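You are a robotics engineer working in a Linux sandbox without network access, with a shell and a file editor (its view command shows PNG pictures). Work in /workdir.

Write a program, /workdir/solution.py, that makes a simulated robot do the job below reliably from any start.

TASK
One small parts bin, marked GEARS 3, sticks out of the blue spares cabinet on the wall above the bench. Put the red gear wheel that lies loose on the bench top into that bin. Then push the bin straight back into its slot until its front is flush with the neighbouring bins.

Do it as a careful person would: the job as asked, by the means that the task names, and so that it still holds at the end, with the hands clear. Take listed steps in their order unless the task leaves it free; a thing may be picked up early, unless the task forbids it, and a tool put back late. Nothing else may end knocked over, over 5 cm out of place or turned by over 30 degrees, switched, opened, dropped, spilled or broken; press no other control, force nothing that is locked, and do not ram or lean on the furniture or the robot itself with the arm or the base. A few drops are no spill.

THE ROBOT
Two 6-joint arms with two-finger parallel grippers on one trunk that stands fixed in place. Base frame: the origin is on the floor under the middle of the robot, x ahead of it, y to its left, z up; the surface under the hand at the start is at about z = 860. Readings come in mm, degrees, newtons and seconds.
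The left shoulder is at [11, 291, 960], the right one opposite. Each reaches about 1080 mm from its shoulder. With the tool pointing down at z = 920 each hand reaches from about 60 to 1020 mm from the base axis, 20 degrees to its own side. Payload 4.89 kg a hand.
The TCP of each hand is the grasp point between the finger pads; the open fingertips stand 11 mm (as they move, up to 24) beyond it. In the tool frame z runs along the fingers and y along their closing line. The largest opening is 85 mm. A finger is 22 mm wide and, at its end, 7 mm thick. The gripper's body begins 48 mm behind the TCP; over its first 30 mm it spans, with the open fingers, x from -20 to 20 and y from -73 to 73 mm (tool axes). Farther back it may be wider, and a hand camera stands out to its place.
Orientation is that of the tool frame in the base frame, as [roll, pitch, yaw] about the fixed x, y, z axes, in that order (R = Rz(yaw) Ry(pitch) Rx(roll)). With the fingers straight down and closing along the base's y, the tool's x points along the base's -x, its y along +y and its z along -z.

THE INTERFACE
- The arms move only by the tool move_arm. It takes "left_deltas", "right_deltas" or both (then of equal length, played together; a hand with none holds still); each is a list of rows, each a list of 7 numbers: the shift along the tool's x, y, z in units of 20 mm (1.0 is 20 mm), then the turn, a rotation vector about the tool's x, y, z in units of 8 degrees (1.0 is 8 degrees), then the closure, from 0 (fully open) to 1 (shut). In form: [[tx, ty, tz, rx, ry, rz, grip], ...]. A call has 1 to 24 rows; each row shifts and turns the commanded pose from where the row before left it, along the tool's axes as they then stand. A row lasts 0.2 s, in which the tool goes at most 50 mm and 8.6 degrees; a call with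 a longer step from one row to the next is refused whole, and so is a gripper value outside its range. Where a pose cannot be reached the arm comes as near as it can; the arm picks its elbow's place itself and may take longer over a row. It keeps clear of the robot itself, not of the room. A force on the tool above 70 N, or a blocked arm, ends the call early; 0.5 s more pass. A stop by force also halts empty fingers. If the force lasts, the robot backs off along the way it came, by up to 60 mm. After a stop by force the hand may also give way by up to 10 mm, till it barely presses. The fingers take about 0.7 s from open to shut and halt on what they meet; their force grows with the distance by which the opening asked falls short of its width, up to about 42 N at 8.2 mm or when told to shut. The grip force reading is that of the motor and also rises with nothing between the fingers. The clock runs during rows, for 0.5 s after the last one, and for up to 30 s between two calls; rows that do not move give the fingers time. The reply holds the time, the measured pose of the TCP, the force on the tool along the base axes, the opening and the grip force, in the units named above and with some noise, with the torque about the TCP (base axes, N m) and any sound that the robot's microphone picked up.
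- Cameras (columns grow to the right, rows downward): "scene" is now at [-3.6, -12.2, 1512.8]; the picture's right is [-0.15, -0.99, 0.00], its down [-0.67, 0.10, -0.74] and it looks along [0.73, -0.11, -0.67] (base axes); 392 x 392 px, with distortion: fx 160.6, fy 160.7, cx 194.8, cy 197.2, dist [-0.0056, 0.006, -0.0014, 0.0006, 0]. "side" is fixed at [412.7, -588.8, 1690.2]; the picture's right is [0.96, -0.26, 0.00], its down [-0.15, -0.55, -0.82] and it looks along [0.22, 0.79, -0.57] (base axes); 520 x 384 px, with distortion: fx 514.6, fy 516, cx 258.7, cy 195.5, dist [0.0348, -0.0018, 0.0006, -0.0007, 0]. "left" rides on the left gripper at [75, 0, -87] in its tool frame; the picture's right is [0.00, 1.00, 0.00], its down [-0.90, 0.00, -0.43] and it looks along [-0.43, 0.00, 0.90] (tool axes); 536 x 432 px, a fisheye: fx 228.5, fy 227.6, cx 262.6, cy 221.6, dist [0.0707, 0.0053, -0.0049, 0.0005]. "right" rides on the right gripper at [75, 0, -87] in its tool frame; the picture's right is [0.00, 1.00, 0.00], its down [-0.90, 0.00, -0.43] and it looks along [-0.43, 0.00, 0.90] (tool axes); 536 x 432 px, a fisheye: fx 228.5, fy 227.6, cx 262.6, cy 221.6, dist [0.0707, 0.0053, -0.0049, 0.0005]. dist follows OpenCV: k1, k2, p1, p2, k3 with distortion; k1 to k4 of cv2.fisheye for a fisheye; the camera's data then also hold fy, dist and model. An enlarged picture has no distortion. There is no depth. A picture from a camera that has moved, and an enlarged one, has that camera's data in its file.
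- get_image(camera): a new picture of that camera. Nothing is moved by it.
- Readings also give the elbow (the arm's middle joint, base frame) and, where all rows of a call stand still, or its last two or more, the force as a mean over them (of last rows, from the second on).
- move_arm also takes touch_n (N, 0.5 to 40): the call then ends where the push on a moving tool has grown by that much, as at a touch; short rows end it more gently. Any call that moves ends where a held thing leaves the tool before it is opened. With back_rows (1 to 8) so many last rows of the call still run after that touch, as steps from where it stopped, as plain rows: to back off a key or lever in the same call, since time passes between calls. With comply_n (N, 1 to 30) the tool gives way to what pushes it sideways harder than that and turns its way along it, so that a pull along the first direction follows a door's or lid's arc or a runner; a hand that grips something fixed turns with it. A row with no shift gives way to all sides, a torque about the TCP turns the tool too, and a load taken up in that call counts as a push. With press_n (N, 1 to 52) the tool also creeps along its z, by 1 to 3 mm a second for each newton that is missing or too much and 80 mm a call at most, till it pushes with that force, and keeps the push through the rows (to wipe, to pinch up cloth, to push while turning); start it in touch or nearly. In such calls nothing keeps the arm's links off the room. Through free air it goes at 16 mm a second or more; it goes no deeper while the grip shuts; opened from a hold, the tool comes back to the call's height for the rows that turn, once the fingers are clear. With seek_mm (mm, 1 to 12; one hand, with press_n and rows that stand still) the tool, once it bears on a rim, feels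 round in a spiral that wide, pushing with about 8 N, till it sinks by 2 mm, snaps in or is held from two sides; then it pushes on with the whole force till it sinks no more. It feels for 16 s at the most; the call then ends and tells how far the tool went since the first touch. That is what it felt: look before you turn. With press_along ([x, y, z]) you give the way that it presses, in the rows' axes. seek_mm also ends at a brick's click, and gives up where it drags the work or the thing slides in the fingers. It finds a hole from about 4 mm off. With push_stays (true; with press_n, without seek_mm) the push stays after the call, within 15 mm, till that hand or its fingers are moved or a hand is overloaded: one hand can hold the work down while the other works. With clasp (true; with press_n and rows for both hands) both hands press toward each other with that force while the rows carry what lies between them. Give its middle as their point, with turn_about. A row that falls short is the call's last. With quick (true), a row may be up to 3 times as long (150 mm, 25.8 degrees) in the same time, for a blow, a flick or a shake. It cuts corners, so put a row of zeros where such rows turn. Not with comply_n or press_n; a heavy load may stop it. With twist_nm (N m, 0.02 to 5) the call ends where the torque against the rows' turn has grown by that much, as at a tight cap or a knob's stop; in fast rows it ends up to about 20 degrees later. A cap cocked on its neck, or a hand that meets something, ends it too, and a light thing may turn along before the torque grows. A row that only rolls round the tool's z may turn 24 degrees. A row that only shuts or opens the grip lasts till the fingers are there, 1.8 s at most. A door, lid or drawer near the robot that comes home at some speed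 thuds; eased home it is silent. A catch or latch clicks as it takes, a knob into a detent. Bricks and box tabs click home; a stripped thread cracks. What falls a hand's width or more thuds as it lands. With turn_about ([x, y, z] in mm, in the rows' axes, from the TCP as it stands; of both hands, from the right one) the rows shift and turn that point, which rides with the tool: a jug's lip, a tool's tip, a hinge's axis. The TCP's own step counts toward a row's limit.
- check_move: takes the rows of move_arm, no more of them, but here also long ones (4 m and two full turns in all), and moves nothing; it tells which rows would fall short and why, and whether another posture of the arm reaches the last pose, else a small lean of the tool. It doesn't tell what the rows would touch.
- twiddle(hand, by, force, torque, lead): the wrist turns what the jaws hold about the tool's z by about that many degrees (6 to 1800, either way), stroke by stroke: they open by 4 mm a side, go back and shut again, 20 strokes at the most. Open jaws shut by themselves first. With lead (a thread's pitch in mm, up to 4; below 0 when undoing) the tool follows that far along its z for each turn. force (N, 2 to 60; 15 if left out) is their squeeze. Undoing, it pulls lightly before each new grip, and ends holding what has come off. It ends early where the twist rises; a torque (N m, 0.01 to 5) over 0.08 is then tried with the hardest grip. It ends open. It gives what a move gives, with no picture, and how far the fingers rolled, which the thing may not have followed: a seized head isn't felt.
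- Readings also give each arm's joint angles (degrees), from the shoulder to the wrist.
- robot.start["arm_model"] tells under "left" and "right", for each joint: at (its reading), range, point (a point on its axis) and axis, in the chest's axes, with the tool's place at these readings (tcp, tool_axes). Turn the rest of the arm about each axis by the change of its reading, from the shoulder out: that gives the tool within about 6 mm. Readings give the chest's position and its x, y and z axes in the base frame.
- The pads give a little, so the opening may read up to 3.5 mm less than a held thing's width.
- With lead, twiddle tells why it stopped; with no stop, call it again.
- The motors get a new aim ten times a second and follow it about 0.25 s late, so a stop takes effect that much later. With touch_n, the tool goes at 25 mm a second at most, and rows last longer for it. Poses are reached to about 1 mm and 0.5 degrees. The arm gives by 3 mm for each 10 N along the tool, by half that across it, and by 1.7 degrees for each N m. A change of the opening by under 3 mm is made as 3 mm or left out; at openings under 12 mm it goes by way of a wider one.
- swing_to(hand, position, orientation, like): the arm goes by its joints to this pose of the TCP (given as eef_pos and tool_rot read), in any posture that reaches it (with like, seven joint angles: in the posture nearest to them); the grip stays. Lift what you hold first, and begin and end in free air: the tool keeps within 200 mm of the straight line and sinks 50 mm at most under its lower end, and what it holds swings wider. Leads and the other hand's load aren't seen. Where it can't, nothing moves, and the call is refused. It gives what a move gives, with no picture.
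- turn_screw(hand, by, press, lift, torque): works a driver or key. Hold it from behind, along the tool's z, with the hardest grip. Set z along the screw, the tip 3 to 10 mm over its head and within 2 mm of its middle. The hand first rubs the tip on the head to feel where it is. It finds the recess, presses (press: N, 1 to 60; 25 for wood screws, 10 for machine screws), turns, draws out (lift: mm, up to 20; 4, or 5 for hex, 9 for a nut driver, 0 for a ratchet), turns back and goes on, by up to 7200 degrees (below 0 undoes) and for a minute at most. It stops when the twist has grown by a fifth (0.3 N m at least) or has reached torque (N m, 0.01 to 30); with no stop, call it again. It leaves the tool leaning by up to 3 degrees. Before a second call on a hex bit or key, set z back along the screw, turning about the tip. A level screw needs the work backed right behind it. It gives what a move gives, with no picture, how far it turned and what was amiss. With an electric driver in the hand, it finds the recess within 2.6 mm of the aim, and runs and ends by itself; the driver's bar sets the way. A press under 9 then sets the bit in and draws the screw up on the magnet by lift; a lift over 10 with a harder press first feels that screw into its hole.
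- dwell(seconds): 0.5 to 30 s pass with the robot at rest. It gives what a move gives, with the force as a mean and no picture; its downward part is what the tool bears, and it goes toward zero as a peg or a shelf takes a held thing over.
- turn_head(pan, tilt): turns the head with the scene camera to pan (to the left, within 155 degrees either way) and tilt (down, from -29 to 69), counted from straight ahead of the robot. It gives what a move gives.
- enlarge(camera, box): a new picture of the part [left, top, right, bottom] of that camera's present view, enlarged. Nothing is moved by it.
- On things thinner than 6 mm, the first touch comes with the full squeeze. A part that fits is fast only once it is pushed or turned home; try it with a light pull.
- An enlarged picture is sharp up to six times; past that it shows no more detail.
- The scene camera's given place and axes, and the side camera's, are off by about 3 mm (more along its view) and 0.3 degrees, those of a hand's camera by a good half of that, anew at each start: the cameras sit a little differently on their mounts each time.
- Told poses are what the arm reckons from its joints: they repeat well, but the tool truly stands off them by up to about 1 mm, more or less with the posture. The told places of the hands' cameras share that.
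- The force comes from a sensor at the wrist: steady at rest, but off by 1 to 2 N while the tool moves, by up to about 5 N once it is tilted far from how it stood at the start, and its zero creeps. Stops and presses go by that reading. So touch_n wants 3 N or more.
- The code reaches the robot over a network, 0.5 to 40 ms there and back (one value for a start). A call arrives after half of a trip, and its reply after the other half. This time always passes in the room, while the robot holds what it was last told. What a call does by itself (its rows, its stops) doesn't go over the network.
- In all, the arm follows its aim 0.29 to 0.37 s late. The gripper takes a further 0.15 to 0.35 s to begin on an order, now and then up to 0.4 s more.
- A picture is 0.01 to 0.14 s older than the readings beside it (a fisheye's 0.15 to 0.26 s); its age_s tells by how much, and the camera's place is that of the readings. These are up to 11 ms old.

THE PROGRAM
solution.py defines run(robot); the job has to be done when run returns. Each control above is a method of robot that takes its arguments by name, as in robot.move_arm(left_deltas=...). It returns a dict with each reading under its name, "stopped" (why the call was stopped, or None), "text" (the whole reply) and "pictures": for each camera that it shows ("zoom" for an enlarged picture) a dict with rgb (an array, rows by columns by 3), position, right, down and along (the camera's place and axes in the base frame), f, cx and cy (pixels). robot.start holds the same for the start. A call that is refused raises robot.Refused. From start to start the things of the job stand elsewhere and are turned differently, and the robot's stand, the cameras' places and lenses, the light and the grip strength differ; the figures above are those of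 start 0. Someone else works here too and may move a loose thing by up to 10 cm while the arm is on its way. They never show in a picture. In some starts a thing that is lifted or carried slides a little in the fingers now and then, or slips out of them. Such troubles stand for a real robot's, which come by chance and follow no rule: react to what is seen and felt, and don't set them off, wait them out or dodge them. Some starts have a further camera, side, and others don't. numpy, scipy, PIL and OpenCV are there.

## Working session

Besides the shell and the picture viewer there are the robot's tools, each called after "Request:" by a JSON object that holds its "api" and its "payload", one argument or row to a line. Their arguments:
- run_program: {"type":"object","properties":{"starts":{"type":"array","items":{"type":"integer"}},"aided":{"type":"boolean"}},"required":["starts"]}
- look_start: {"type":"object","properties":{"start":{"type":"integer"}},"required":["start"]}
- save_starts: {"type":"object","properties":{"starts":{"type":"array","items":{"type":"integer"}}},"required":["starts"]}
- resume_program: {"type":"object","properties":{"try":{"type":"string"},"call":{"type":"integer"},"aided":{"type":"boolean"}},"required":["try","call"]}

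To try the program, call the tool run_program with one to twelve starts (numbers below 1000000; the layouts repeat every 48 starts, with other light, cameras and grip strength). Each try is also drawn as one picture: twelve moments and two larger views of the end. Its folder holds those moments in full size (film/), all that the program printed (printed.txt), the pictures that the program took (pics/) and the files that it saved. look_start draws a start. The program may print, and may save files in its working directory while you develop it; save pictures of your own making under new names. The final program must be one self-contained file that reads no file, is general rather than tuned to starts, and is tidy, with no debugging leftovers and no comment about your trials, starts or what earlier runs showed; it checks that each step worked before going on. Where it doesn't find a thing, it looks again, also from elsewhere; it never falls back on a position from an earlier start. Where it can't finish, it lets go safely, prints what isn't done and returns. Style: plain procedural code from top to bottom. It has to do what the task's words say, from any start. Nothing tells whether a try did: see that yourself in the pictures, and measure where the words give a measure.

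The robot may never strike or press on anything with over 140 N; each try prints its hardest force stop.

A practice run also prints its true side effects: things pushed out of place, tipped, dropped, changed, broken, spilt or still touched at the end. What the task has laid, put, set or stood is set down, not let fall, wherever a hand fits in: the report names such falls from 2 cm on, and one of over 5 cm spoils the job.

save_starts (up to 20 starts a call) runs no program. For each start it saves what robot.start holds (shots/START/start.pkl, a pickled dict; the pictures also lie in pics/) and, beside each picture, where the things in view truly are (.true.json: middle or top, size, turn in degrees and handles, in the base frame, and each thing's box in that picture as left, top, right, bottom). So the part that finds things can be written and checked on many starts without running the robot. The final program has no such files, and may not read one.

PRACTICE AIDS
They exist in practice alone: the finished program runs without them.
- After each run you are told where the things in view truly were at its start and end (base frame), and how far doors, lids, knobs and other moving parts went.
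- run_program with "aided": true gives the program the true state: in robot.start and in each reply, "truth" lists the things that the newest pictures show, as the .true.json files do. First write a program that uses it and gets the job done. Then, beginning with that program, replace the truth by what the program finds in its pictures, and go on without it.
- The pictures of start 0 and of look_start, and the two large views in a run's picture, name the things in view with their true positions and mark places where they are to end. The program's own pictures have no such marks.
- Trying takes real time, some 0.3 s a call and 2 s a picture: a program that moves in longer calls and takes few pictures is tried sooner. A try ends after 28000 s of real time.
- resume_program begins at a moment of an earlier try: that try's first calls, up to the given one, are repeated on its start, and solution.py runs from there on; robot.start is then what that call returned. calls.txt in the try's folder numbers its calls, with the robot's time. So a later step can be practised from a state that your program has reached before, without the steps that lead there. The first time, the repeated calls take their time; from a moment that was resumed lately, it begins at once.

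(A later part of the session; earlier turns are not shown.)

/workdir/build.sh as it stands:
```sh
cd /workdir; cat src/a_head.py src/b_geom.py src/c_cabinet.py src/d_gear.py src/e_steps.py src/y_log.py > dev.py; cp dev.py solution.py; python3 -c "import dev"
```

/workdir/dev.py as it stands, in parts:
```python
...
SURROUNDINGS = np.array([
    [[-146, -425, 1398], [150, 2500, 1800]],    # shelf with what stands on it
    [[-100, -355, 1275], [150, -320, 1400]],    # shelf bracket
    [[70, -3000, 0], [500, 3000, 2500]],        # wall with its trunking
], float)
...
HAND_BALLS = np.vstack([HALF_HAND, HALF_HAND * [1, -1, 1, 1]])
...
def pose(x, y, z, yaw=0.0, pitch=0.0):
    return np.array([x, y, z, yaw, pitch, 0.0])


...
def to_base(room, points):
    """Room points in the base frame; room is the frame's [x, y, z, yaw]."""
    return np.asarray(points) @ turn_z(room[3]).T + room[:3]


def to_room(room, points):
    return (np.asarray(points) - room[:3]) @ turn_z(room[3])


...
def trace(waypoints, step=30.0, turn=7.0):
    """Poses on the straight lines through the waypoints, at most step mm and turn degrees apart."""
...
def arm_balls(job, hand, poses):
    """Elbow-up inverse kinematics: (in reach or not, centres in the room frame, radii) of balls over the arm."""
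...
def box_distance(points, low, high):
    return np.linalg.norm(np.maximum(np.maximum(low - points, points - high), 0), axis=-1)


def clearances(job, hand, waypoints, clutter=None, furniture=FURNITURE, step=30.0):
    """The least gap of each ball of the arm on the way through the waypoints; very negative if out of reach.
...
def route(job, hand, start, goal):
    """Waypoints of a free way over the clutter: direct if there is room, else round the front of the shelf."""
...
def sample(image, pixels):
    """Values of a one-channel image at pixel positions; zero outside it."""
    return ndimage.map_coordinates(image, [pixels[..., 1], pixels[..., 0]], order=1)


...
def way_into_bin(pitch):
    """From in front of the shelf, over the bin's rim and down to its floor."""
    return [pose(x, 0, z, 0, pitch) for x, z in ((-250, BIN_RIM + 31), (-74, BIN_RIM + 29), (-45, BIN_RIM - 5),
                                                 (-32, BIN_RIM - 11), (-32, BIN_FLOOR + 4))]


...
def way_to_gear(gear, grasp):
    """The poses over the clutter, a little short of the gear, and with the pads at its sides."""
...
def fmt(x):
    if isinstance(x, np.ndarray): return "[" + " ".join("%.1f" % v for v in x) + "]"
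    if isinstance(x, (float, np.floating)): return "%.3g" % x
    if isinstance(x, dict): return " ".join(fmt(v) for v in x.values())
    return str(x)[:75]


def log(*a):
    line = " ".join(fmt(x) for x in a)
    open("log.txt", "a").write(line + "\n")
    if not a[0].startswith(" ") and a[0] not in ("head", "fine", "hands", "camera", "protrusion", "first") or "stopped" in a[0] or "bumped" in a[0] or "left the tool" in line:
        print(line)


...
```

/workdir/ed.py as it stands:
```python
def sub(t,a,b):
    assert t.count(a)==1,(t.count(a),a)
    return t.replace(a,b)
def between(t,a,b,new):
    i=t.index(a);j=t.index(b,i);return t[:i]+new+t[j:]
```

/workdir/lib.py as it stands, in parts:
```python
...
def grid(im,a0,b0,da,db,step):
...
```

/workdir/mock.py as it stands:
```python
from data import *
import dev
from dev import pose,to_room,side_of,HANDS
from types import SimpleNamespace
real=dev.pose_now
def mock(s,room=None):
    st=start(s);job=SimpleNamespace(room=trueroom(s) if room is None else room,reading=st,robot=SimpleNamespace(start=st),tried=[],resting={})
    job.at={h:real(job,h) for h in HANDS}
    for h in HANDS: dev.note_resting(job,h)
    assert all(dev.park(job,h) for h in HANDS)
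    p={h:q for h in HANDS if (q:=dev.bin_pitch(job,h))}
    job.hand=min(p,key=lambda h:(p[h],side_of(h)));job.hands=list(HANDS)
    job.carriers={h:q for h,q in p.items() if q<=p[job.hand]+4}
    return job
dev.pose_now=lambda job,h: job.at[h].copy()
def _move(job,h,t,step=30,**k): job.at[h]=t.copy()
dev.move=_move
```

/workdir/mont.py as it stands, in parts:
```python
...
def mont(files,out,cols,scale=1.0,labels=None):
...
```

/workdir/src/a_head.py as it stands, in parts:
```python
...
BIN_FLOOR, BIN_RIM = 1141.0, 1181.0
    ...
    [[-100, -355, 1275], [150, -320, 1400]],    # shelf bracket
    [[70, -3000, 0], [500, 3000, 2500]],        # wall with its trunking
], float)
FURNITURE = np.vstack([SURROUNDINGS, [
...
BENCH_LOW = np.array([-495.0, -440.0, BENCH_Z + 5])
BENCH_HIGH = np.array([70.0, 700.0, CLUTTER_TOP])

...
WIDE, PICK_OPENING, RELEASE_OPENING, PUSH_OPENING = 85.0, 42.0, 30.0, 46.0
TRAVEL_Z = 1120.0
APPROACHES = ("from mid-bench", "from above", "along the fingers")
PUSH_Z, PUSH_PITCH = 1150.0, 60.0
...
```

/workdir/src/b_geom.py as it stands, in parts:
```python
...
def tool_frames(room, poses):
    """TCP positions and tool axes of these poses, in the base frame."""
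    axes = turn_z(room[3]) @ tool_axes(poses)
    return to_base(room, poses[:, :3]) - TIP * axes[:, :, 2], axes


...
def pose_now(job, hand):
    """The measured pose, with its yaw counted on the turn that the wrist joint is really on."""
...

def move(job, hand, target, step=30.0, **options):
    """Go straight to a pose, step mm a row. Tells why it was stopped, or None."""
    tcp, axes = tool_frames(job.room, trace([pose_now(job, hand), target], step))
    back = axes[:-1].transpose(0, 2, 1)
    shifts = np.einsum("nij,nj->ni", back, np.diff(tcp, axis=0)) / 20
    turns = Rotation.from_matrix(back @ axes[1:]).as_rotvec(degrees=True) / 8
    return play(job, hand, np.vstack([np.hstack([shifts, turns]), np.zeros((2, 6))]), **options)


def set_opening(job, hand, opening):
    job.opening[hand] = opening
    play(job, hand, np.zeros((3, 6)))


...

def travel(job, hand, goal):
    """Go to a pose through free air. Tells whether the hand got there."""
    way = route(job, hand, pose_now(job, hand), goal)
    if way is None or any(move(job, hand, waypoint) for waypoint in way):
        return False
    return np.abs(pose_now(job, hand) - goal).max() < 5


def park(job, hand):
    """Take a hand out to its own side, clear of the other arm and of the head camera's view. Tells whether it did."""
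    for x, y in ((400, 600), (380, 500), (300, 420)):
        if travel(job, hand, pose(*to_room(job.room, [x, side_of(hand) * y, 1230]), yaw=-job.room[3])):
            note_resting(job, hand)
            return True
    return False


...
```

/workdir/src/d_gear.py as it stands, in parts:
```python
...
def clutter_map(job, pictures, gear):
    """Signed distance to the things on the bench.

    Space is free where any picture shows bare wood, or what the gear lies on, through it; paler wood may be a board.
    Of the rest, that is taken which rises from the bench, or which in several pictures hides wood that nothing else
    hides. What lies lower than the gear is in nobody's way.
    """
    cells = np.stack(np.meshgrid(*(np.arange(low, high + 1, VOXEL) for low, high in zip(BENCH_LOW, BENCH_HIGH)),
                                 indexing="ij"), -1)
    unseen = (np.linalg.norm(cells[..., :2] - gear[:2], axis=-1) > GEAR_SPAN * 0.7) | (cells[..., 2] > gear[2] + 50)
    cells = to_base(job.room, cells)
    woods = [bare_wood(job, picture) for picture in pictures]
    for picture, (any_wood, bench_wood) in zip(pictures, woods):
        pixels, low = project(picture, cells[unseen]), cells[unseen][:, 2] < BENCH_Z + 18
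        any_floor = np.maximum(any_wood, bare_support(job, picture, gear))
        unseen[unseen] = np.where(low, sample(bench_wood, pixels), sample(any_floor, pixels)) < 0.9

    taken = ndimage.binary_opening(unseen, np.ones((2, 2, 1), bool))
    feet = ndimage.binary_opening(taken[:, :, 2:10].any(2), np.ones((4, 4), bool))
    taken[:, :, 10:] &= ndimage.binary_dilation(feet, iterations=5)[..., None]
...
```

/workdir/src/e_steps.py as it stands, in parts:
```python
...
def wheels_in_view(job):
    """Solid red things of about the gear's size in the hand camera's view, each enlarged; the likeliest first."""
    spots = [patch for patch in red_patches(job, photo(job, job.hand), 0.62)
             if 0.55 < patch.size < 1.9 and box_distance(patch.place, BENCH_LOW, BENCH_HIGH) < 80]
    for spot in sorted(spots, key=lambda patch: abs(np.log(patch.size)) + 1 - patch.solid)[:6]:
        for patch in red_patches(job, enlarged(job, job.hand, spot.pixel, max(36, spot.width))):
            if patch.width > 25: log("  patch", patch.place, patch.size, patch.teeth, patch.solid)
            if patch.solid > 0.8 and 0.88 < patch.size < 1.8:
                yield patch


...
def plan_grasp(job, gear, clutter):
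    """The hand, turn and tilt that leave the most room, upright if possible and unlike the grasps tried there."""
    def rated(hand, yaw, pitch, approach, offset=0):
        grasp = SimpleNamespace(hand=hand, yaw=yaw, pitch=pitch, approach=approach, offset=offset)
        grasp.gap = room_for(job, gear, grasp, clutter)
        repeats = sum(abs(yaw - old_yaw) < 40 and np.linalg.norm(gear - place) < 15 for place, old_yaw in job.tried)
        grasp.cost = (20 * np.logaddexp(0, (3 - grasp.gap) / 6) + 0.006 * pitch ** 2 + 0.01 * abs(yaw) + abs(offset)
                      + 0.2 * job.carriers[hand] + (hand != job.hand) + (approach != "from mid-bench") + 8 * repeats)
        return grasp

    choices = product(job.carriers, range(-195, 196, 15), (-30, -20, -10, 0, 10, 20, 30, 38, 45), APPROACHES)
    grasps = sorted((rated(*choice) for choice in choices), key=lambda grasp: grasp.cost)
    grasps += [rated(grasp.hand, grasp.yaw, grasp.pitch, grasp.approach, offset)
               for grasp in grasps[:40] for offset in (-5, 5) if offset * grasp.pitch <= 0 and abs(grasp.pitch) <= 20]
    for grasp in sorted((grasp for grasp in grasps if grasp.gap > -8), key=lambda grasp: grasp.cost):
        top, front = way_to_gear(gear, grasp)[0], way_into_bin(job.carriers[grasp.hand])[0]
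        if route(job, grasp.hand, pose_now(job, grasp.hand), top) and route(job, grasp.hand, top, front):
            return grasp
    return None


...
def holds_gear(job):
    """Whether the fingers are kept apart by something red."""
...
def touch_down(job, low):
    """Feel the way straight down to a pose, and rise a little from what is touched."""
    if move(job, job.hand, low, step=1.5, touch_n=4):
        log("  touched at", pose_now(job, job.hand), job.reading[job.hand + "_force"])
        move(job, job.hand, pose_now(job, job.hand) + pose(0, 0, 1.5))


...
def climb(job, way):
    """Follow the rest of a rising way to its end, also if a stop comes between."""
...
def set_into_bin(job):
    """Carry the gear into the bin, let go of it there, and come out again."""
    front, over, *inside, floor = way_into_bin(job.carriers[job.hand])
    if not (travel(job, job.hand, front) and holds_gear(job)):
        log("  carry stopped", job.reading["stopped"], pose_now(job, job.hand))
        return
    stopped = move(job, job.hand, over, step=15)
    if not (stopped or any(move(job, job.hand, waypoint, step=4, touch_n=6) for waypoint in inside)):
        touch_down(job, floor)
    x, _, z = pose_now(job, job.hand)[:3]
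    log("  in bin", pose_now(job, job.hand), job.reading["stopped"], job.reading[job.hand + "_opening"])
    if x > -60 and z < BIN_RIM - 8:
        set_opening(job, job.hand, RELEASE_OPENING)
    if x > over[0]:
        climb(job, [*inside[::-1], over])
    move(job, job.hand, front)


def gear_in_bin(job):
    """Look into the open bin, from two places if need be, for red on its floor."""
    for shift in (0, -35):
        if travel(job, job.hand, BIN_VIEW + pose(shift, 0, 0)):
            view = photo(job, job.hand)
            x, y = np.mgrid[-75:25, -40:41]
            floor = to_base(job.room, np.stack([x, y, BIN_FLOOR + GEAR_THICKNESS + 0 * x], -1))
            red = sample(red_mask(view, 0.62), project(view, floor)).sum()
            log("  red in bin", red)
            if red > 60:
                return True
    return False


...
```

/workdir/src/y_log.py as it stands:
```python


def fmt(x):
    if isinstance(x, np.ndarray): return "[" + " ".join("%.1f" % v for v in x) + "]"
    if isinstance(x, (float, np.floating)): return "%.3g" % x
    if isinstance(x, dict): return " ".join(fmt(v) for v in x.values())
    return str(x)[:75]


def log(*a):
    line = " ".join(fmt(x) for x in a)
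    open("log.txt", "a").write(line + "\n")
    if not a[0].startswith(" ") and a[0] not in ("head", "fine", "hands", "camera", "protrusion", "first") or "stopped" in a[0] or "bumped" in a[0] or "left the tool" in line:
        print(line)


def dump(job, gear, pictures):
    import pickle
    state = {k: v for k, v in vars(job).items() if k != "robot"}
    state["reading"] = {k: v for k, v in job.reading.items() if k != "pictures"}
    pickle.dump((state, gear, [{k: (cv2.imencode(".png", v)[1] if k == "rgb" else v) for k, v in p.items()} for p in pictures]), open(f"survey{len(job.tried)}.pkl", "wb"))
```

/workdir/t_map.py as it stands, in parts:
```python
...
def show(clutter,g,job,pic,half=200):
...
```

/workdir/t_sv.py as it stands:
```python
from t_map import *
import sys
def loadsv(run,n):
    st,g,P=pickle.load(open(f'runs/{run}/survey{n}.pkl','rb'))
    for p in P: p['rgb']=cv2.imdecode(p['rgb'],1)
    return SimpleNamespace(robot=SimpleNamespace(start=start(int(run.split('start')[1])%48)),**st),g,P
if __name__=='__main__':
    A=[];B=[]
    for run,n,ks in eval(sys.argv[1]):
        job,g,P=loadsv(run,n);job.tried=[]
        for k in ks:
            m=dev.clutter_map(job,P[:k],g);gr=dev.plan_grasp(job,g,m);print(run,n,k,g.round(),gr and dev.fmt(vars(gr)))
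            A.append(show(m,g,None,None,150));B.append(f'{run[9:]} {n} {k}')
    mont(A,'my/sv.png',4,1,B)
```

```bash
cd /workdir && python3 mk_drop.py "{31: [(-175,-60,905,0),(-225,-255,905,0)], 29: [(-205,0,1212,40)], 33: [(-160,0,1212,40)], 34: [(-180,-8,1212,40)], 35: [(-130,0,1212,40)]}" && tail -5 solution.py
```

```text
        push_bin_home(job)
        print("all done")
    except Trouble as t:
        print("TROUBLE", t)
    park(job, job.hand)
```

Request:
{"api": "run_program", "payload": {
  "starts": [31,29,33,34,35]
}}

```text
start 31: the program ran to its end; ended at 411 s after 202 calls; force stops 0; side effects: pressed on returns shelf with the arm or base; picture: runs/018_start31/film.png
truly, at the start (base frame, mm): gear wheel middle [591.0, -53.0, 864.0], turned 22.0 degrees; gears three drawer inside top [788.0, 120.0, 1139.0], turned -90.0 degrees; gears three drawer middle [806.0, 120.0, 1151.0], slid to 100.0 (shut 0.0, open 110.0); toy carousel top middle [418.0, 230.0, 995.0], turned to -0.0 degrees (shut 0.0, open 360.0); toy carousel battery lid middle [412.0, 147.0, 943.0], turned to -0.0 degrees (shut 0.0, open 100.0)
truly, at the end (base frame, mm): gear wheel middle [904.0, 121.0, 1145.0], turned 82.0 degrees; gears three drawer inside top [888.0, 120.0, 1139.0], turned -90.0 degrees; gears three drawer middle [906.0, 120.0, 1151.0], slid to -0.0 (shut 0.0, open 110.0); light bulb middle [450.0, 514.0, 917.0], turned -90.0 degrees; light bulb middle [450.0, 450.0, 917.0], turned -90.0 degrees; toy boat cabin middle [475.0, 605.0, 877.0], turned 0.0 degrees; light bulb middle [450.0, 386.0, 917.0], turned -90.0 degrees; toy boat cabin middle [550.0, 605.0, 877.0], turned 0.0 degrees; bulb stand middle [450.0, 450.0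, 875.0], turned -90.0 degrees; cordless glue gun power switch middle [750.0, 718.0, 1046.0], turned to 0.0 degrees (shut 0.0, open 90.0); wooden toy boat middle [530.0, 745.0, 877.0], turned -90.0 degrees; lamp tester test key middle [655.0, 495.0, 909.0], slid to -0.0 (shut 0.0, open 3.0)
truly, parts that move: gears three drawer slides from 0 (shut) to 110 (open) mm: 100 at the start, -0 to 100 on the way, -0 at the end; toy carousel top turns from 0 (shut) to 360 (open) degrees: -0 at the start, -0 to -0 on the way, -0 at the end; toy carousel battery lid turns from 0 (shut) to 100 (open) degrees: -0 at the start, -0 to -0 on the way, -0 at the end; cordless glue gun power switch turns from 0 (shut) to 90 (open) degrees: 0 at the start, 0 to 0 on the way, 0 at the end; lamp tester test key slides from 0 (shut) to 3 (open) mm: -0 at the start, -0 to -0 on the way, -0 at the end; knobs four drawer slides from 0 (shut) to 110 (open) mm: 0 at the start, 0 to 0 on the way, 0 at the end; knobs three drawer slides from 0 (shut) to 110 (open) mm: 0 at the start, 0 to 0 on the way, 0 at the end; motors four drawer slides from 0 (shut) to 110 (open) mm: -0 at the start, -0 to -0 on the way, -0 at the end
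search (-420, -130, 0, 0) [-245.2 -171.8 864.0] 1.01
grasp right 7 [-245.5 -172.7 864.0] right 0 10 along the fingers 0 3.86 22.1
grasp right 11 [-244.9 -172.7 864.0] right 15 10 from mid-bench 0 12.7 12.4
DROPPED (-175, -60, 905, 0)
search (-420, -130, 0, 0) [-157.1 -54.3 864.0] 1.09
grasp left 7 [-178.1 -62.8 892.7] left -60 20 along the fingers -5 -1.9 40.7
grasp left 11 [-178.3 -62.9 893.5] left -60 20 along the fingers -5 -1.29 39.3
grasp right 17 [-178.4 -62.8 893.2] right -60 10 from mid-bench -5 -2.38 39
grasp right 21 [-177.8 -62.9 892.0] right 30 30 along the fingers 0 -0.498 35.2
DROPPED (-225, -255, 905, 0)
search (-420, -130, 0, 0) [-218.6 -265.8 864.0] 1.08
grasp right 7 [-232.7 -258.4 886.6] right -120 0 from mid-bench 0 5.84 18.9
grasp right 11 [-232.7 -258.4 886.5] right -105 10 from mid-bench 0 11.7 13.9
all done

start 29: the program ran to its end; ended at 539 s after 259 calls; force stops 0; side effects: none; picture: runs/018_start29/film.png
truly, at the start (base frame, mm): gear wheel middle [576.0, 82.0, 864.0], turned 134.0 degrees; gears three drawer inside top [788.0, 120.0, 1139.0], turned -90.0 degrees; gears three drawer middle [806.0, 120.0, 1151.0], slid to 100.0 (shut 0.0, open 110.0); toy carousel top middle [450.0, 169.0, 995.0], turned to -0.0 degrees (shut 0.0, open 360.0)
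truly, at the end (base frame, mm): gear wheel middle [914.0, 121.0, 1145.0], turned 100.0 degrees; gears three drawer inside top [888.0, 120.0, 1139.0], turned -90.0 degrees; gears three drawer middle [906.0, 120.0, 1151.0], slid to -0.0 (shut 0.0, open 110.0); light bulb middle [450.0, 514.0, 917.0], turned -90.0 degrees; light bulb middle [450.0, 450.0, 917.0], turned -90.0 degrees; toy boat cabin middle [475.0, 605.0, 877.0], turned 0.0 degrees; light bulb middle [450.0, 386.0, 917.0], turned -90.0 degrees; toy boat cabin middle [550.0, 605.0, 877.0], turned 0.0 degrees; bulb stand middle [450.0, 450.0, 875.0], turned -90.0 degrees; cordless glue gun power switch middle [750.0, 718.0, 1046.0], turned to 0.0 degrees (shut 0.0, open 90.0); wooden toy boat middle [530.0, 745.0, 877.0], turned -90.0 degrees; lamp tester test key middle [655.0, 495.0, 909.0], slid to -0.0 (shut 0.0, open 3.0)
truly, parts that move: gears three drawer slides from 0 (shut) to 110 (open) mm: 100 at the start, -0 to 100 on the way, -0 at the end; toy carousel top turns from 0 (shut) to 360 (open) degrees: -0 at the start, -0 to -0 on the way, -0 at the end; cordless glue gun power switch turns from 0 (shut) to 90 (open) degrees: 0 at the start, 0 to 0 on the way, 0 at the end; lamp tester test key slides from 0 (shut) to 3 (open) mm: -0 at the start, -0 to -0 on the way, -0 at the end; knobs three drawer slides from 0 (shut) to 110 (open) mm: 0 at the start, 0 to 0 on the way, 0 at the end; knobs four drawer slides from 0 (shut) to 110 (open) mm: 0 at the start, 0 to 0 on the way, 0 at the end; motors three drawer slides from 0 (shut) to 110 (open) mm: -0 at the start, -0 to -0 on the way, -0 at the end; motors four drawer slides from 0 (shut) to 110 (open) mm: -0 at the start, -0 to -0 on the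 way, -0 at the end
search (-420, -130, 0, 0) [-258.7 -38.1 864.0] 1
grasp left 7 [-257.9 -37.7 864.0] left 15 0 from mid-bench 0 8.71 14.7
grasp left 11 [-257.9 -37.7 864.0] left 0 0 from mid-bench 0 12.8 11.6
search (-420, -130, 0, 0) [-262.0 -94.0 864.0] 0.985
grasp left 7 [-260.3 -93.6 864.0] right 0 10 from mid-bench -5 8.07 21.8
grasp left 11 [-260.4 -93.5 864.0] right 15 20 from mid-bench 0 19.5 12.8
DROPPED (-205, 0, 1212, 40)
search (-420, -130, 0, 0) [-204.9 -7.9 864.0] 1.01
grasp left 7 [-204.5 -7.9 864.0] left -90 10 from mid-bench 0 -0.481 30
grasp left 11 [-204.8 -7.9 864.0] left -90 0 from mid-bench 0 -0.585 29.6
grasp right 17 [-205.0 -8.1 864.0] right -75 0 from mid-bench 0 0.404 27.4
grasp right 20 [-205.2 -8.0 864.0] right -75 0 from mid-bench 0 0.313 27.6
  bumped [-205.3 -6.4 873.1 -75.1 -0.2 0.1] stopped in row 8 (right hand): the force on the tool changed by as much as 
search (-420, -130, 0, 0) [-205.1 -8.2 864.0] 1.01
grasp left 7 [-204.5 -7.7 864.0] left 90 -20 from mid-bench 0 -0.8 32.5
grasp left 11 [-204.6 -7.7 864.0] left 90 -20 from mid-bench 0 -0.307 31.4
grasp right 17 [-204.5 -7.7 864.0] left 90 -20 from mid-bench 0 -0.108 32
grasp right 20 [-204.7 -7.7 864.0] left 90 -20 from mid-bench 0 -0.0646 31.9
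all done

start 33: the program ran to its end; ended at 184 s after 100 calls; force stops 0; side effects: none; picture: runs/018_start33/film.png
truly, at the start (base frame, mm): gear wheel middle [542.0, 9.0, 864.0], turned 17.0 degrees; gears three drawer middle [806.0, 120.0, 1151.0], slid to 100.0 (shut 0.0, open 110.0); toy carousel top middle [420.0, 230.0, 995.0], turned to -0.0 degrees (shut 0.0, open 360.0)
truly, at the end (base frame, mm): gear wheel middle [881.0, -4.0, 864.0], turned 20.0 degrees; gears three drawer inside top [788.0, 120.0, 1139.0], turned -90.0 degrees; gears three drawer middle [806.0, 120.0, 1151.0], slid to 100.0 (shut 0.0, open 110.0); light bulb middle [450.0, 514.0, 917.0], turned -90.0 degrees; light bulb middle [450.0, 450.0, 917.0], turned -90.0 degrees; toy boat cabin middle [475.0, 605.0, 877.0], turned 0.0 degrees; light bulb middle [450.0, 386.0, 917.0], turned -90.0 degrees; toy boat cabin middle [550.0, 605.0, 877.0], turned 0.0 degrees; bulb stand middle [450.0, 450.0, 875.0], turned -90.0 degrees; cordless glue gun power switch middle [750.0, 718.0, 1046.0], turned to 0.0 degrees (shut 0.0, open 90.0); wooden toy boat middle [530.0, 745.0, 877.0], turned -90.0 degrees; lamp tester test key middle [655.0, 495.0, 909.0], slid to -0.0 (shut 0.0, open 3.0)
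truly, parts that move: gears three drawer slides from 0 (shut) to 110 (open) mm: 100 at the start, 100 to 100 on the way, 100 at the end; toy carousel top turns from 0 (shut) to 360 (open) degrees: -0 at the start, -0 to -0 on the way, -0 at the end; cordless glue gun power switch turns from 0 (shut) to 90 (open) degrees: 0 at the start, 0 to 0 on the way, 0 at the end; lamp tester test key slides from 0 (shut) to 3 (open) mm: -0 at the start, -0 to -0 on the way, -0 at the end; knobs four drawer slides from 0 (shut) to 110 (open) mm: 0 at the start, 0 to 0 on the way, 0 at the end; knobs three drawer slides from 0 (shut) to 110 (open) mm: 0 at the start, 0 to 0 on the way, 0 at the end; motors four drawer slides from 0 (shut) to 110 (open) mm: -0 at the start, -0 to -0 on the way, -0 at the end; motors three drawer slides from 0 (shut) to 110 (open) mm: -0 at the start, -0 to -0 on the way, -0 at the end
search (-420, -130, 0, 0) [-293.9 -111.6 864.0] 0.993
grasp right 7 [-293.7 -111.7 864.0] right 0 10 from mid-bench 0 26.1 9.02
DROPPED (-160, 0, 1212, 40)
search (-420, -130, 0, 0) [43.7 -123.4 864.0] 0.992
grasp right 4 [45.7 -124.9 864.0] None
grasp right 8 [47.3 -123.8 864.0] None
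grasp left 11 [47.9 -124.1 864.0] None
grasp left 15 [47.3 -123.9 864.0] None
TROUBLE there is no room to take hold of the gear wheel

start 34: the program ran to its end; ended at 218 s after 119 calls; force stops 0; side effects: none; picture: runs/018_start34/film.png
truly, at the start (base frame, mm): gear wheel middle [528.0, -64.0, 864.0], turned -85.0 degrees; gears three drawer inside top [888.0, 20.0, 1139.0], turned -90.0 degrees; gears three drawer middle [906.0, 20.0, 1151.0], slid to 100.0 (shut 0.0, open 110.0); toy carousel top middle [586.0, 130.0, 995.0], turned to -0.0 degrees (shut 0.0, open 360.0)
truly, at the end (base frame, mm): gear wheel middle [1003.0, 27.0, 864.0], turned -95.0 degrees; gears three drawer inside top [888.0, 20.0, 1139.0], turned -90.0 degrees; gears three drawer middle [906.0, 20.0, 1151.0], slid to 100.0 (shut 0.0, open 110.0); wooden toy boat middle [520.0, 645.0, 877.0], turned -90.0 degrees; light bulb middle [550.0, 414.0, 917.0], turned -90.0 degrees; toy boat cabin middle [575.0, 505.0, 877.0], turned 0.0 degrees; light bulb middle [550.0, 350.0, 917.0], turned -90.0 degrees; sanding block middle [515.0, 802.0, 875.0], turned 0.0 degrees; wooden toy boat middle [630.0, 645.0, 877.0], turned -90.0 degrees
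truly, parts that move: gears three drawer slides from 0 (shut) to 110 (open) mm: 100 at the start, 100 to 100 on the way, 100 at the end; toy carousel top turns from 0 (shut) to 360 (open) degrees: -0 at the start, -0 to -0 on the way, -0 at the end; knobs three drawer slides from 0 (shut) to 110 (open) mm: 0 at the start, 0 to 0 on the way, 0 at the end; motors three drawer slides from 0 (shut) to 110 (open) mm: -0 at the start, -0 to -0 on the way, -0 at the end; knobs four drawer slides from 0 (shut) to 110 (open) mm: 0 at the start, 0 to 0 on the way, 0 at the end; knobs two drawer slides from 0 (shut) to 110 (open) mm: 0 at the start, 0 to 0 on the way, 0 at the end; motors four drawer slides from 0 (shut) to 110 (open) mm: -0 at the start, -0 to -0 on the way, -0 at the end; motors two drawer slides from 0 (shut) to 110 (open) mm: -0 at the start, -0 to -0 on the way, -0 at the end
search (-420, -130, 0, 0) [-407.2 -86.4 864.0] 0.989
grasp right 7 [-408.5 -86.3 864.0] right 0 0 from mid-bench 0 23.5 8.64
search (-420, -130, 0, 0) [-408.8 -136.2 864.0] 0.989
grasp right 7 [-410.1 -136.5 864.0] right -30 0 from mid-bench 0 23.4 8.95
DROPPED (-180, -8, 1212, 40)
search (-420, -130, 0, 0) [61.4 5.4 864.0] 0.981
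grasp right 3 [61.4 5.4 864.0] None
grasp right 6 [62.5 6.3 864.0] None
grasp left 9 [61.8 6.3 864.0] None
grasp left 12 [63.8 7.0 864.0] None
TROUBLE there is no room to take hold of the gear wheel

start 35: the program ran to its end; ended at 195 s after 165 calls; force stops 0; side effects: none; picture: runs/018_start35/film.png
truly, at the start (base frame, mm): gear wheel middle [638.0, 18.0, 864.0], turned -149.0 degrees; gears three drawer inside top [838.0, 70.0, 1139.0], turned -90.0 degrees; gears three drawer middle [856.0, 70.0, 1151.0], slid to 100.0 (shut 0.0, open 110.0); toy carousel top middle [500.0, 222.0, 995.0], turned to -0.0 degrees (shut 0.0, open 360.0)
truly, at the end (base frame, mm): gear wheel middle [761.0, 3.0, 894.0], turned 119.0 degrees; gears three drawer inside top [838.0, 70.0, 1139.0], turned -90.0 degrees; gears three drawer middle [856.0, 70.0, 1151.0], slid to 100.0 (shut 0.0, open 110.0); light bulb middle [500.0, 464.0, 917.0], turned -90.0 degrees; light bulb middle [500.0, 400.0, 917.0], turned -90.0 degrees; wooden toy boat middle [470.0, 695.0, 877.0], turned -90.0 degrees; toy boat cabin middle [525.0, 555.0, 877.0], turned 0.0 degrees; toy boat cabin middle [600.0, 555.0, 877.0], turned 0.0 degrees; light bulb middle [500.0, 336.0, 917.0], turned -90.0 degrees; wooden toy boat middle [580.0, 695.0, 877.0], turned -90.0 degrees; bulb stand middle [500.0, 400.0, 875.0], turned -90.0 degrees
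truly, parts that move: gears three drawer slides from 0 (shut) to 110 (open) mm: 100 at the start, 100 to 100 on the way, 100 at the end; toy carousel top turns from 0 (shut) to 360 (open) degrees: -0 at the start, -0 to -0 on the way, -0 at the end; knobs three drawer slides from 0 (shut) to 110 (open) mm: 0 at the start, 0 to 0 on the way, 0 at the end; motors three drawer slides from 0 (shut) to 110 (open) mm: -0 at the start, -0 to -0 on the way, -0 at the end; knobs two drawer slides from 0 (shut) to 110 (open) mm: 0 at the start, 0 to 0 on the way, 0 at the end; knobs four drawer slides from 0 (shut) to 110 (open) mm: 0 at the start, 0 to 0 on the way, 0 at the end; motors two drawer slides from 0 (shut) to 110 (open) mm: -0 at the start, -0 to -0 on the way, -0 at the end; motors four drawer slides from 0 (shut) to 110 (open) mm: -0 at the start, -0 to -0 on the way, -0 at the end
search (-420, -130, 0, 0) [-249.2 -51.0 864.0] 1
grasp right 7 [-249.0 -51.5 864.0] right -15 20 from mid-bench 0 12 14.6
DROPPED (-130, 0, 1212, 40)
agreed 24 None
agreed 41 None
TROUBLE the red gear wheel is nowhere to be seen
```

```bash
cd /workdir && sh build.sh && cat > t_dbg.py <<'EOF'
from t_sv import *
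from dev import pose
job,g,P=loadsv('018_start31',1)
def shelf(hand,way):
    ok,c,r=dev.arm_balls(job,hand,dev.trace(way,5,2));return round(float((dev.box_distance(c,*dev.SURROUNDINGS[0])-r).min()),1)
print('harness 1',shelf('right',[dev.way_into_bin(40)[0],pose(-175,-60,1130),pose(-175,-60,905)]),'harness 2',shelf('right',[pose(-225,-255,1130),pose(-225,-255,905)]))
print('after harness 1',[ (w.round().tolist()) for w in dev.route(job,'right',pose(-175,-60,1130),pose(-345,-130,1120))])
gr=SimpleNamespace(hand='right',yaw=30,pitch=30,approach='along the fingers',offset=0);print('grasp',shelf('right',dev.way_to_gear(g,gr)),job.carriers,'bin',shelf('right',dev.way_into_bin(job.carriers['right'])))
hand='right';out=[]
L=open('runs/018_start31/log.txt').read().split('\n')
for i,l in enumerate(L):
    if l.startswith('   view'):
        v=np.array(l.split('[')[1].split(']')[0].split(),float);nxt=next(x for x in L[i:] if x.startswith(('grasp','search')))
        h=nxt.split()[1] if nxt.startswith('grasp') else 'right';out.append((h[0],shelf(h,[v,v])))
print(out)
A=[];job,g,P=loadsv('018_start34',2)
for k in (0,3,5):
    p=P[k];Z,Y=np.meshgrid(np.arange(1100,820,-1.),np.arange(200,-250,-1.),indexing='ij')
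    A.append(grid(sample(p,dev.to_base(job.room,np.stack([0*Y+100,Y,Z],-1)))[:,:,::-1],200,1100,-1,-1,50));print(dev.to_room(job.room,p['position']).round())
mont(A,'my/wall.png',3,1,['','',''])
EOF
python3 t_dbg.py
```

```text
harness 1 -16.0 harness 2 34.0
after harness 1 [[-345.0, -130.0, 1120.0, 0.0, 0.0, 0.0]]
grasp 194.7 {'left': 40, 'right': 40} bin 19.8
[('r', 154.0), ('r', 60.1), ('r', 59.2), ('r', 169.2), ('r', 52.5), ('r', 60.1), ('r', 29.2), ('r', 72.8), ('r', 242.4), ('r', 227.9), ('r', 42.6), ('r', 154.0), ('l', 44.1), ('l', 38.5), ('l', 103.1), ('l', 43.1), ('l', 44.1), ('l', 63.1), ('l', 68.1), ('l', 174.9), ('l', 188.2), ('l', 45.6), ('r', 43.3), ('r', 42.3), ('r', 102.3), ('r', 69.6), ('r', 38.8), ('r', 62.3), ('r', 45.9), ('r', 188.4), ('r', 164.8), ('r', 99.4), ('r', 154.0), ('r', 48.9), ('r', 48.4), ('r', 157.9), ('r', 47.9), ('r', 48.9), ('r', 67.9), ('r', 110.7), ('r', 231.7), ('r', 231.7), ('r', 39.4)]
[-419. -131. 1232.]
[-237. -264. 1180.]
[-290.  124. 1178.]
```

View /workdir/my/wall.png

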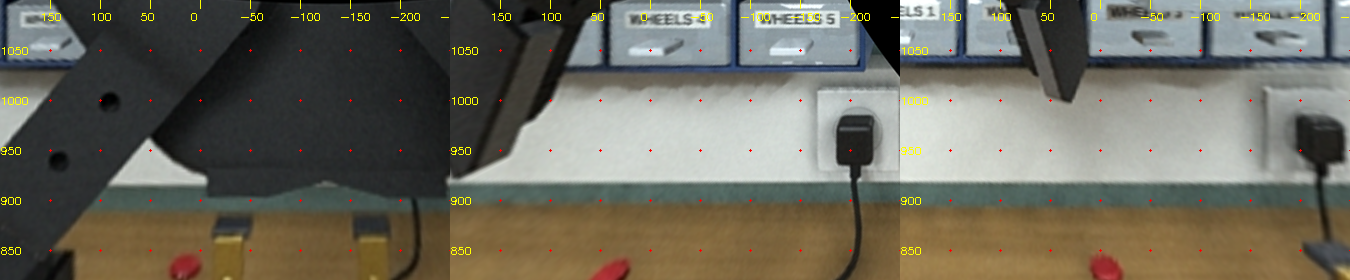

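```bash
cd /workdir && python3 - <<'EOF'
from ed import *
t=open('src/a_head.py').read()
t=sub(t,"    [[70, -3000, 0], [500, 3000, 2500]],        # wall with its trunking\n",
"    [[100, -3000, 0], [500, 3000, 2500]],       # wall with its trunking\n    [[68, -3000, 935], [100, 3000, 1020]],      # plugs in the trunking\n")
t=sub(t,"BENCH_HIGH = np.array([70.0,","BENCH_HIGH = np.array([0.0,")
t=sub(t,'APPROACHES = (','GRASP_PITCHES = (-30, -20, -10, 0, 10, 20, 30, 38, 45, 52, 58)\nAPPROACHES = (')
open('src/a_head.py','w').write(t)

t=open('src/b_geom.py').read()
t=sub(t,'''def move(job, hand, target, step=30.0, **options):
    """Go straight to a pose, step mm a row. Tells why it was stopped, or None."""
    tcp, axes = tool_frames(job.room, trace([pose_now(job, hand), target], step))''','''def move(job, hand, *waypoints, step=30.0, **options):
    """Go in straight lines through these poses, step mm a row. Tells why it was stopped, or None."""
    tcp, axes = tool_frames(job.room, trace([pose_now(job, hand), *waypoints], step))''')
t=between(t,"def travel(","def park(",'''def travel(job, hand, goal, *onward):
    """Go to a pose through free air, and straight on through any further ones. Tells whether the hand got there."""
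    way = route(job, hand, pose_now(job, hand), goal)
    if way is None or any(move(job, hand, waypoint) for waypoint in way[:-1]) or move(job, hand, goal, *onward):
        return False
    return np.abs(pose_now(job, hand) - [goal, *onward][-1]).max() < 5


''')
open('src/b_geom.py','w').write(t)

t=open('src/e_steps.py').read()
t=sub(t,"(-30, -20, -10, 0, 10, 20, 30, 38, 45), APPROACHES","GRASP_PITCHES, APPROACHES")
t=sub(t,"BENCH_LOW, BENCH_HIGH) < 80]","BENCH_LOW, BENCH_HIGH) < 120]")
t=between(t,"    if not (travel(job, job.hand, front) and holds_gear(job)):","def gear_in_bin",'''    if not travel(job, job.hand, front, over):
        log("  carry stopped", job.reading["stopped"], pose_now(job, job.hand))
        return
    if not any(move(job, job.hand, waypoint, step=4, touch_n=6) for waypoint in inside):
        touch_down(job, floor)
    x, _, z = pose_now(job, job.hand)[:3]
    log("  in bin", pose_now(job, job.hand), job.reading["stopped"], job.reading[job.hand + "_opening"])
    if x > -60 and z < BIN_RIM - 8:
        set_opening(job, job.hand, RELEASE_OPENING)
    climb(job, [*inside[::-1], over])
    move(job, job.hand, front)


''')
open('src/e_steps.py','w').write(t)
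t=open('mock.py').read()
open('mock.py','w').write(t.replace("def _move(job,h,t,step=30,**k): job.at[h]=t.copy()","def _move(job,h,*t,step=30,**k): job.at[h]=t[-1].copy()"))
EOF
sh build.sh; python3 t_sv.py "[('018_start33',1,(4,8,15)),('018_start34',2,(3,6,12)),('018_start29',2,(7,20))]"
```

```text
018_start33 1 4 [  47. -124.  864.] None
018_start33 1 8 [  47. -124.  864.] left 0 38 along the fingers 0 -5.82 51.2
018_start33 1 15 [  47. -124.  864.] left 0 38 along the fingers 0 -5.82 51.2
018_start34 2 3 [ 64.   7. 864.] None
018_start34 2 6 [ 64.   7. 864.] None
018_start34 2 12 [ 64.   7. 864.] None
018_start29 2 7 [-205.   -8.  864.] right -90 10 from mid-bench 0 -0.351 29.7
018_start29 2 20 [-205.   -8.  864.] right -75 0 from mid-bench 0 0.664 26.9
```

View /workdir/my/sv.png

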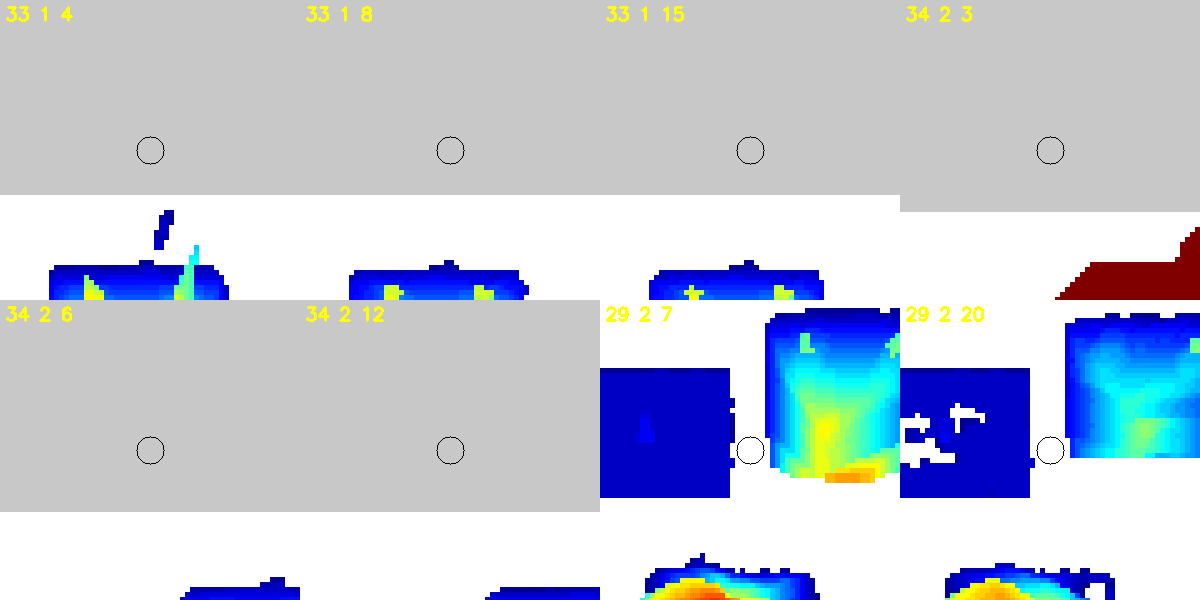

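```bash
cd /workdir && python3 - <<'EOF'
from ed import *
t=open('src/a_head.py').read()
t=sub(t,"BENCH_HIGH = np.array([0.0,","BENCH_HIGH = np.array([70.0,")
t=sub(t,"(-30, -20, -10, 0, 10, 20, 30, 38, 45, 52, 58)","(-45, -38, -30, -20, -10, 0, 10, 20, 30, 38, 45)")
open('src/a_head.py','w').write(t)
t=open('src/e_steps.py').read()
t=sub(t,"BENCH_LOW, BENCH_HIGH) < 120]","BENCH_LOW, BENCH_HIGH) < 80]")
open('src/e_steps.py','w').write(t)
t=open('src/d_gear.py').read()
t=sub(t,"    cells = to_base(job.room, cells)\n","    unseen &= cells[..., 0] < 0\n    cells = to_base(job.room, cells)\n")
t=sub(t,"hides. What lies lower than the gear is in nobody's way.","hides. Left out are what lies lower than the gear, and the strip under the cabinet, which has the wall behind it.")
open('src/d_gear.py','w').write(t)
EOF
sh build.sh; cat > t_flush.py <<'EOF'
from t_sv import *
for run,n,places in (('018_start34',2,[(64,7),(35,0),(8,15),(-20,85),(-20,-55),(-50,-75),(-92,115),(-105,40)]),('018_start33',1,[(47,-124),(64,7),(8,15),(-20,-55),(-50,-75),(-50,-130)])):
    job,g,P=loadsv(run,n);job.tried=[]
    for xy in places:
        g=np.array([*xy,864.]);m=dev.clutter_map(job,P,g);t=time.time();gr=dev.plan_grasp(job,g,m);print(run,len(P),xy,gr and dev.fmt(vars(gr)),'%.1fs'%(time.time()-t))
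EOF
python3 t_flush.py
```

```text
018_start34 12 (64, 7) None 1.3s
018_start34 12 (35, 0) None 1.5s
018_start34 12 (8, 15) left -45 38 along the fingers 0 -2.92 44.2 1.7s
018_start34 12 (-20, 85) left -15 20 from mid-bench 0 2.98 24.4 1.9s
018_start34 12 (-20, -55) None 2.1s
018_start34 12 (-50, -75) None 2.4s
018_start34 12 (-92, 115) left 0 0 from mid-bench 0 16.4 10 2.8s
018_start34 12 (-105, 40) right 0 20 from mid-bench 0 2.67 25.8 2.7s
018_start33 15 (47, -124) None 2.2s
018_start33 15 (64, 7) None 2.2s
018_start33 15 (8, 15) right 0 38 along the fingers 0 -7.87 57.9 2.6s
018_start33 15 (-20, -55) left -60 38 along the fingers 0 -3.53 45.8 3.0s
018_start33 15 (-50, -75) None 3.0s
018_start33 15 (-50, -130) None 3.0s
```

```bash
cd /workdir && cat > t_dbg.py <<'EOF'
from t_sv import *
from itertools import product
A=[];B=[]
for run,n,xy in (('018_start34',2,(64,7)),('018_start34',2,(8,15)),('018_start33',1,(8,15)),('018_start33',1,(-20,-55))):
    job,g,P=loadsv(run,n);job.tried=[];g=np.array([*xy,864.]);m=dev.clutter_map(job,P,g);A.append(show(m,np.array([-70,-30]),None,None,150));B.append(run[9:])
    print(run,xy,job.carriers,job.hand)
    for name,mm in (('empty',m*0+200),('map',m)):
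        R=[]
        for h,y,p,a in product(job.carriers,range(-195,196,15),dev.GRASP_PITCHES,dev.APPROACHES):
            gr=SimpleNamespace(hand=h,yaw=y,pitch=p,approach=a,offset=0);c=dev.clearances(job,h,dev.way_to_gear(g,gr),mm,step=8);k=c.argmin()
            R.append((round(float(c[k])),h,y,p,a[5:9],dev.HAND_BALLS[k,:3].astype(int).tolist() if k<len(dev.HAND_BALLS) else int(k-len(dev.HAND_BALLS))))
        print('  ',name,sorted(R,key=lambda r:-r[0])[:3])
mont(A,'my/sv.png',4,1,B)
EOF
python3 t_dbg.py
```

```text
018_start34 (64, 7) {'left': 40, 'right': 40} left
   empty [(4, 'left', -30, 45, ' the', [-44, 12, -97]), (4, 'right', 30, 45, ' the', [-44, -12, -97]), (-8, 'left', 0, 45, ' the', [-44, 12, -97])]
   map [(-29, 'left', -45, 45, 'mid-', 6), (-29, 'left', -45, 45, ' the', 6), (-29, 'left', -30, 38, 'mid-', 7)]
018_start34 (8, 15) {'left': 40, 'right': 40} left
   empty [(41, 'left', -30, 45, ' the', [-44, -12, -115]), (31, 'left', -45, 45, ' the', [-44, 12, -97]), (31, 'left', 0, 45, ' the', [-44, 12, -97])]
   map [(-1, 'left', -45, 38, ' the', 8), (-4, 'left', -45, 38, 'mid-', [-44, 12, -97]), (-5, 'left', -30, 30, ' the', [-44, -12, -115])]
018_start33 (8, 15) {'left': 40, 'right': 40} left
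   empty [(41, 'left', -30, 45, ' the', [-44, -12, -115]), (31, 'left', -45, 45, ' the', [-44, 12, -97]), (31, 'left', 0, 45, ' the', [-44, 12, -97])]
   map [(-3, 'right', 0, 38, ' the', [-44, 12, -115]), (-5, 'left', -30, 30, ' the', [-44, -12, -115]), (-7, 'right', 0, 38, 'mid-', [0, 1, -242])]
018_start33 (-20, -55) {'left': 40, 'right': 40} left
   empty [(67, 'right', 30, 45, ' the', [-44, -12, -97]), (60, 'left', 15, 45, ' the', [-44, 12, -97]), (60, 'right', 15, 45, ' the', [-44, 12, -97])]
   map [(-2, 'left', -60, 38, ' the', 4), (-5, 'right', -30, 45, ' the', 18), (-5, 'right', 150, -45, ' the', 18)]
```

View /workdir/my/sv.png

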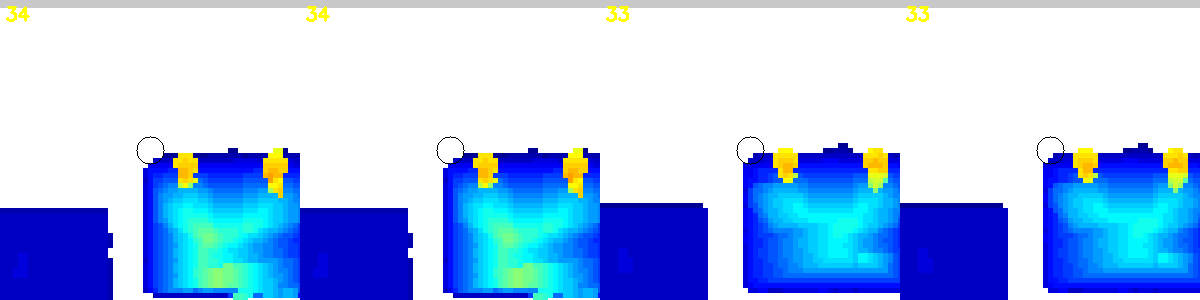

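```bash
cd /workdir && sed -i 's/(-45, -38, -30, -20/(-30, -20/' src/a_head.py && sh build.sh && grep -n GRASP_PITCHES solution.py
```

```text
67:GRASP_PITCHES = (-30, -20, -10, 0, 10, 20, 30, 38, 45)
745:    choices = product(job.carriers, range(-195, 196, 15), GRASP_PITCHES, APPROACHES)
```

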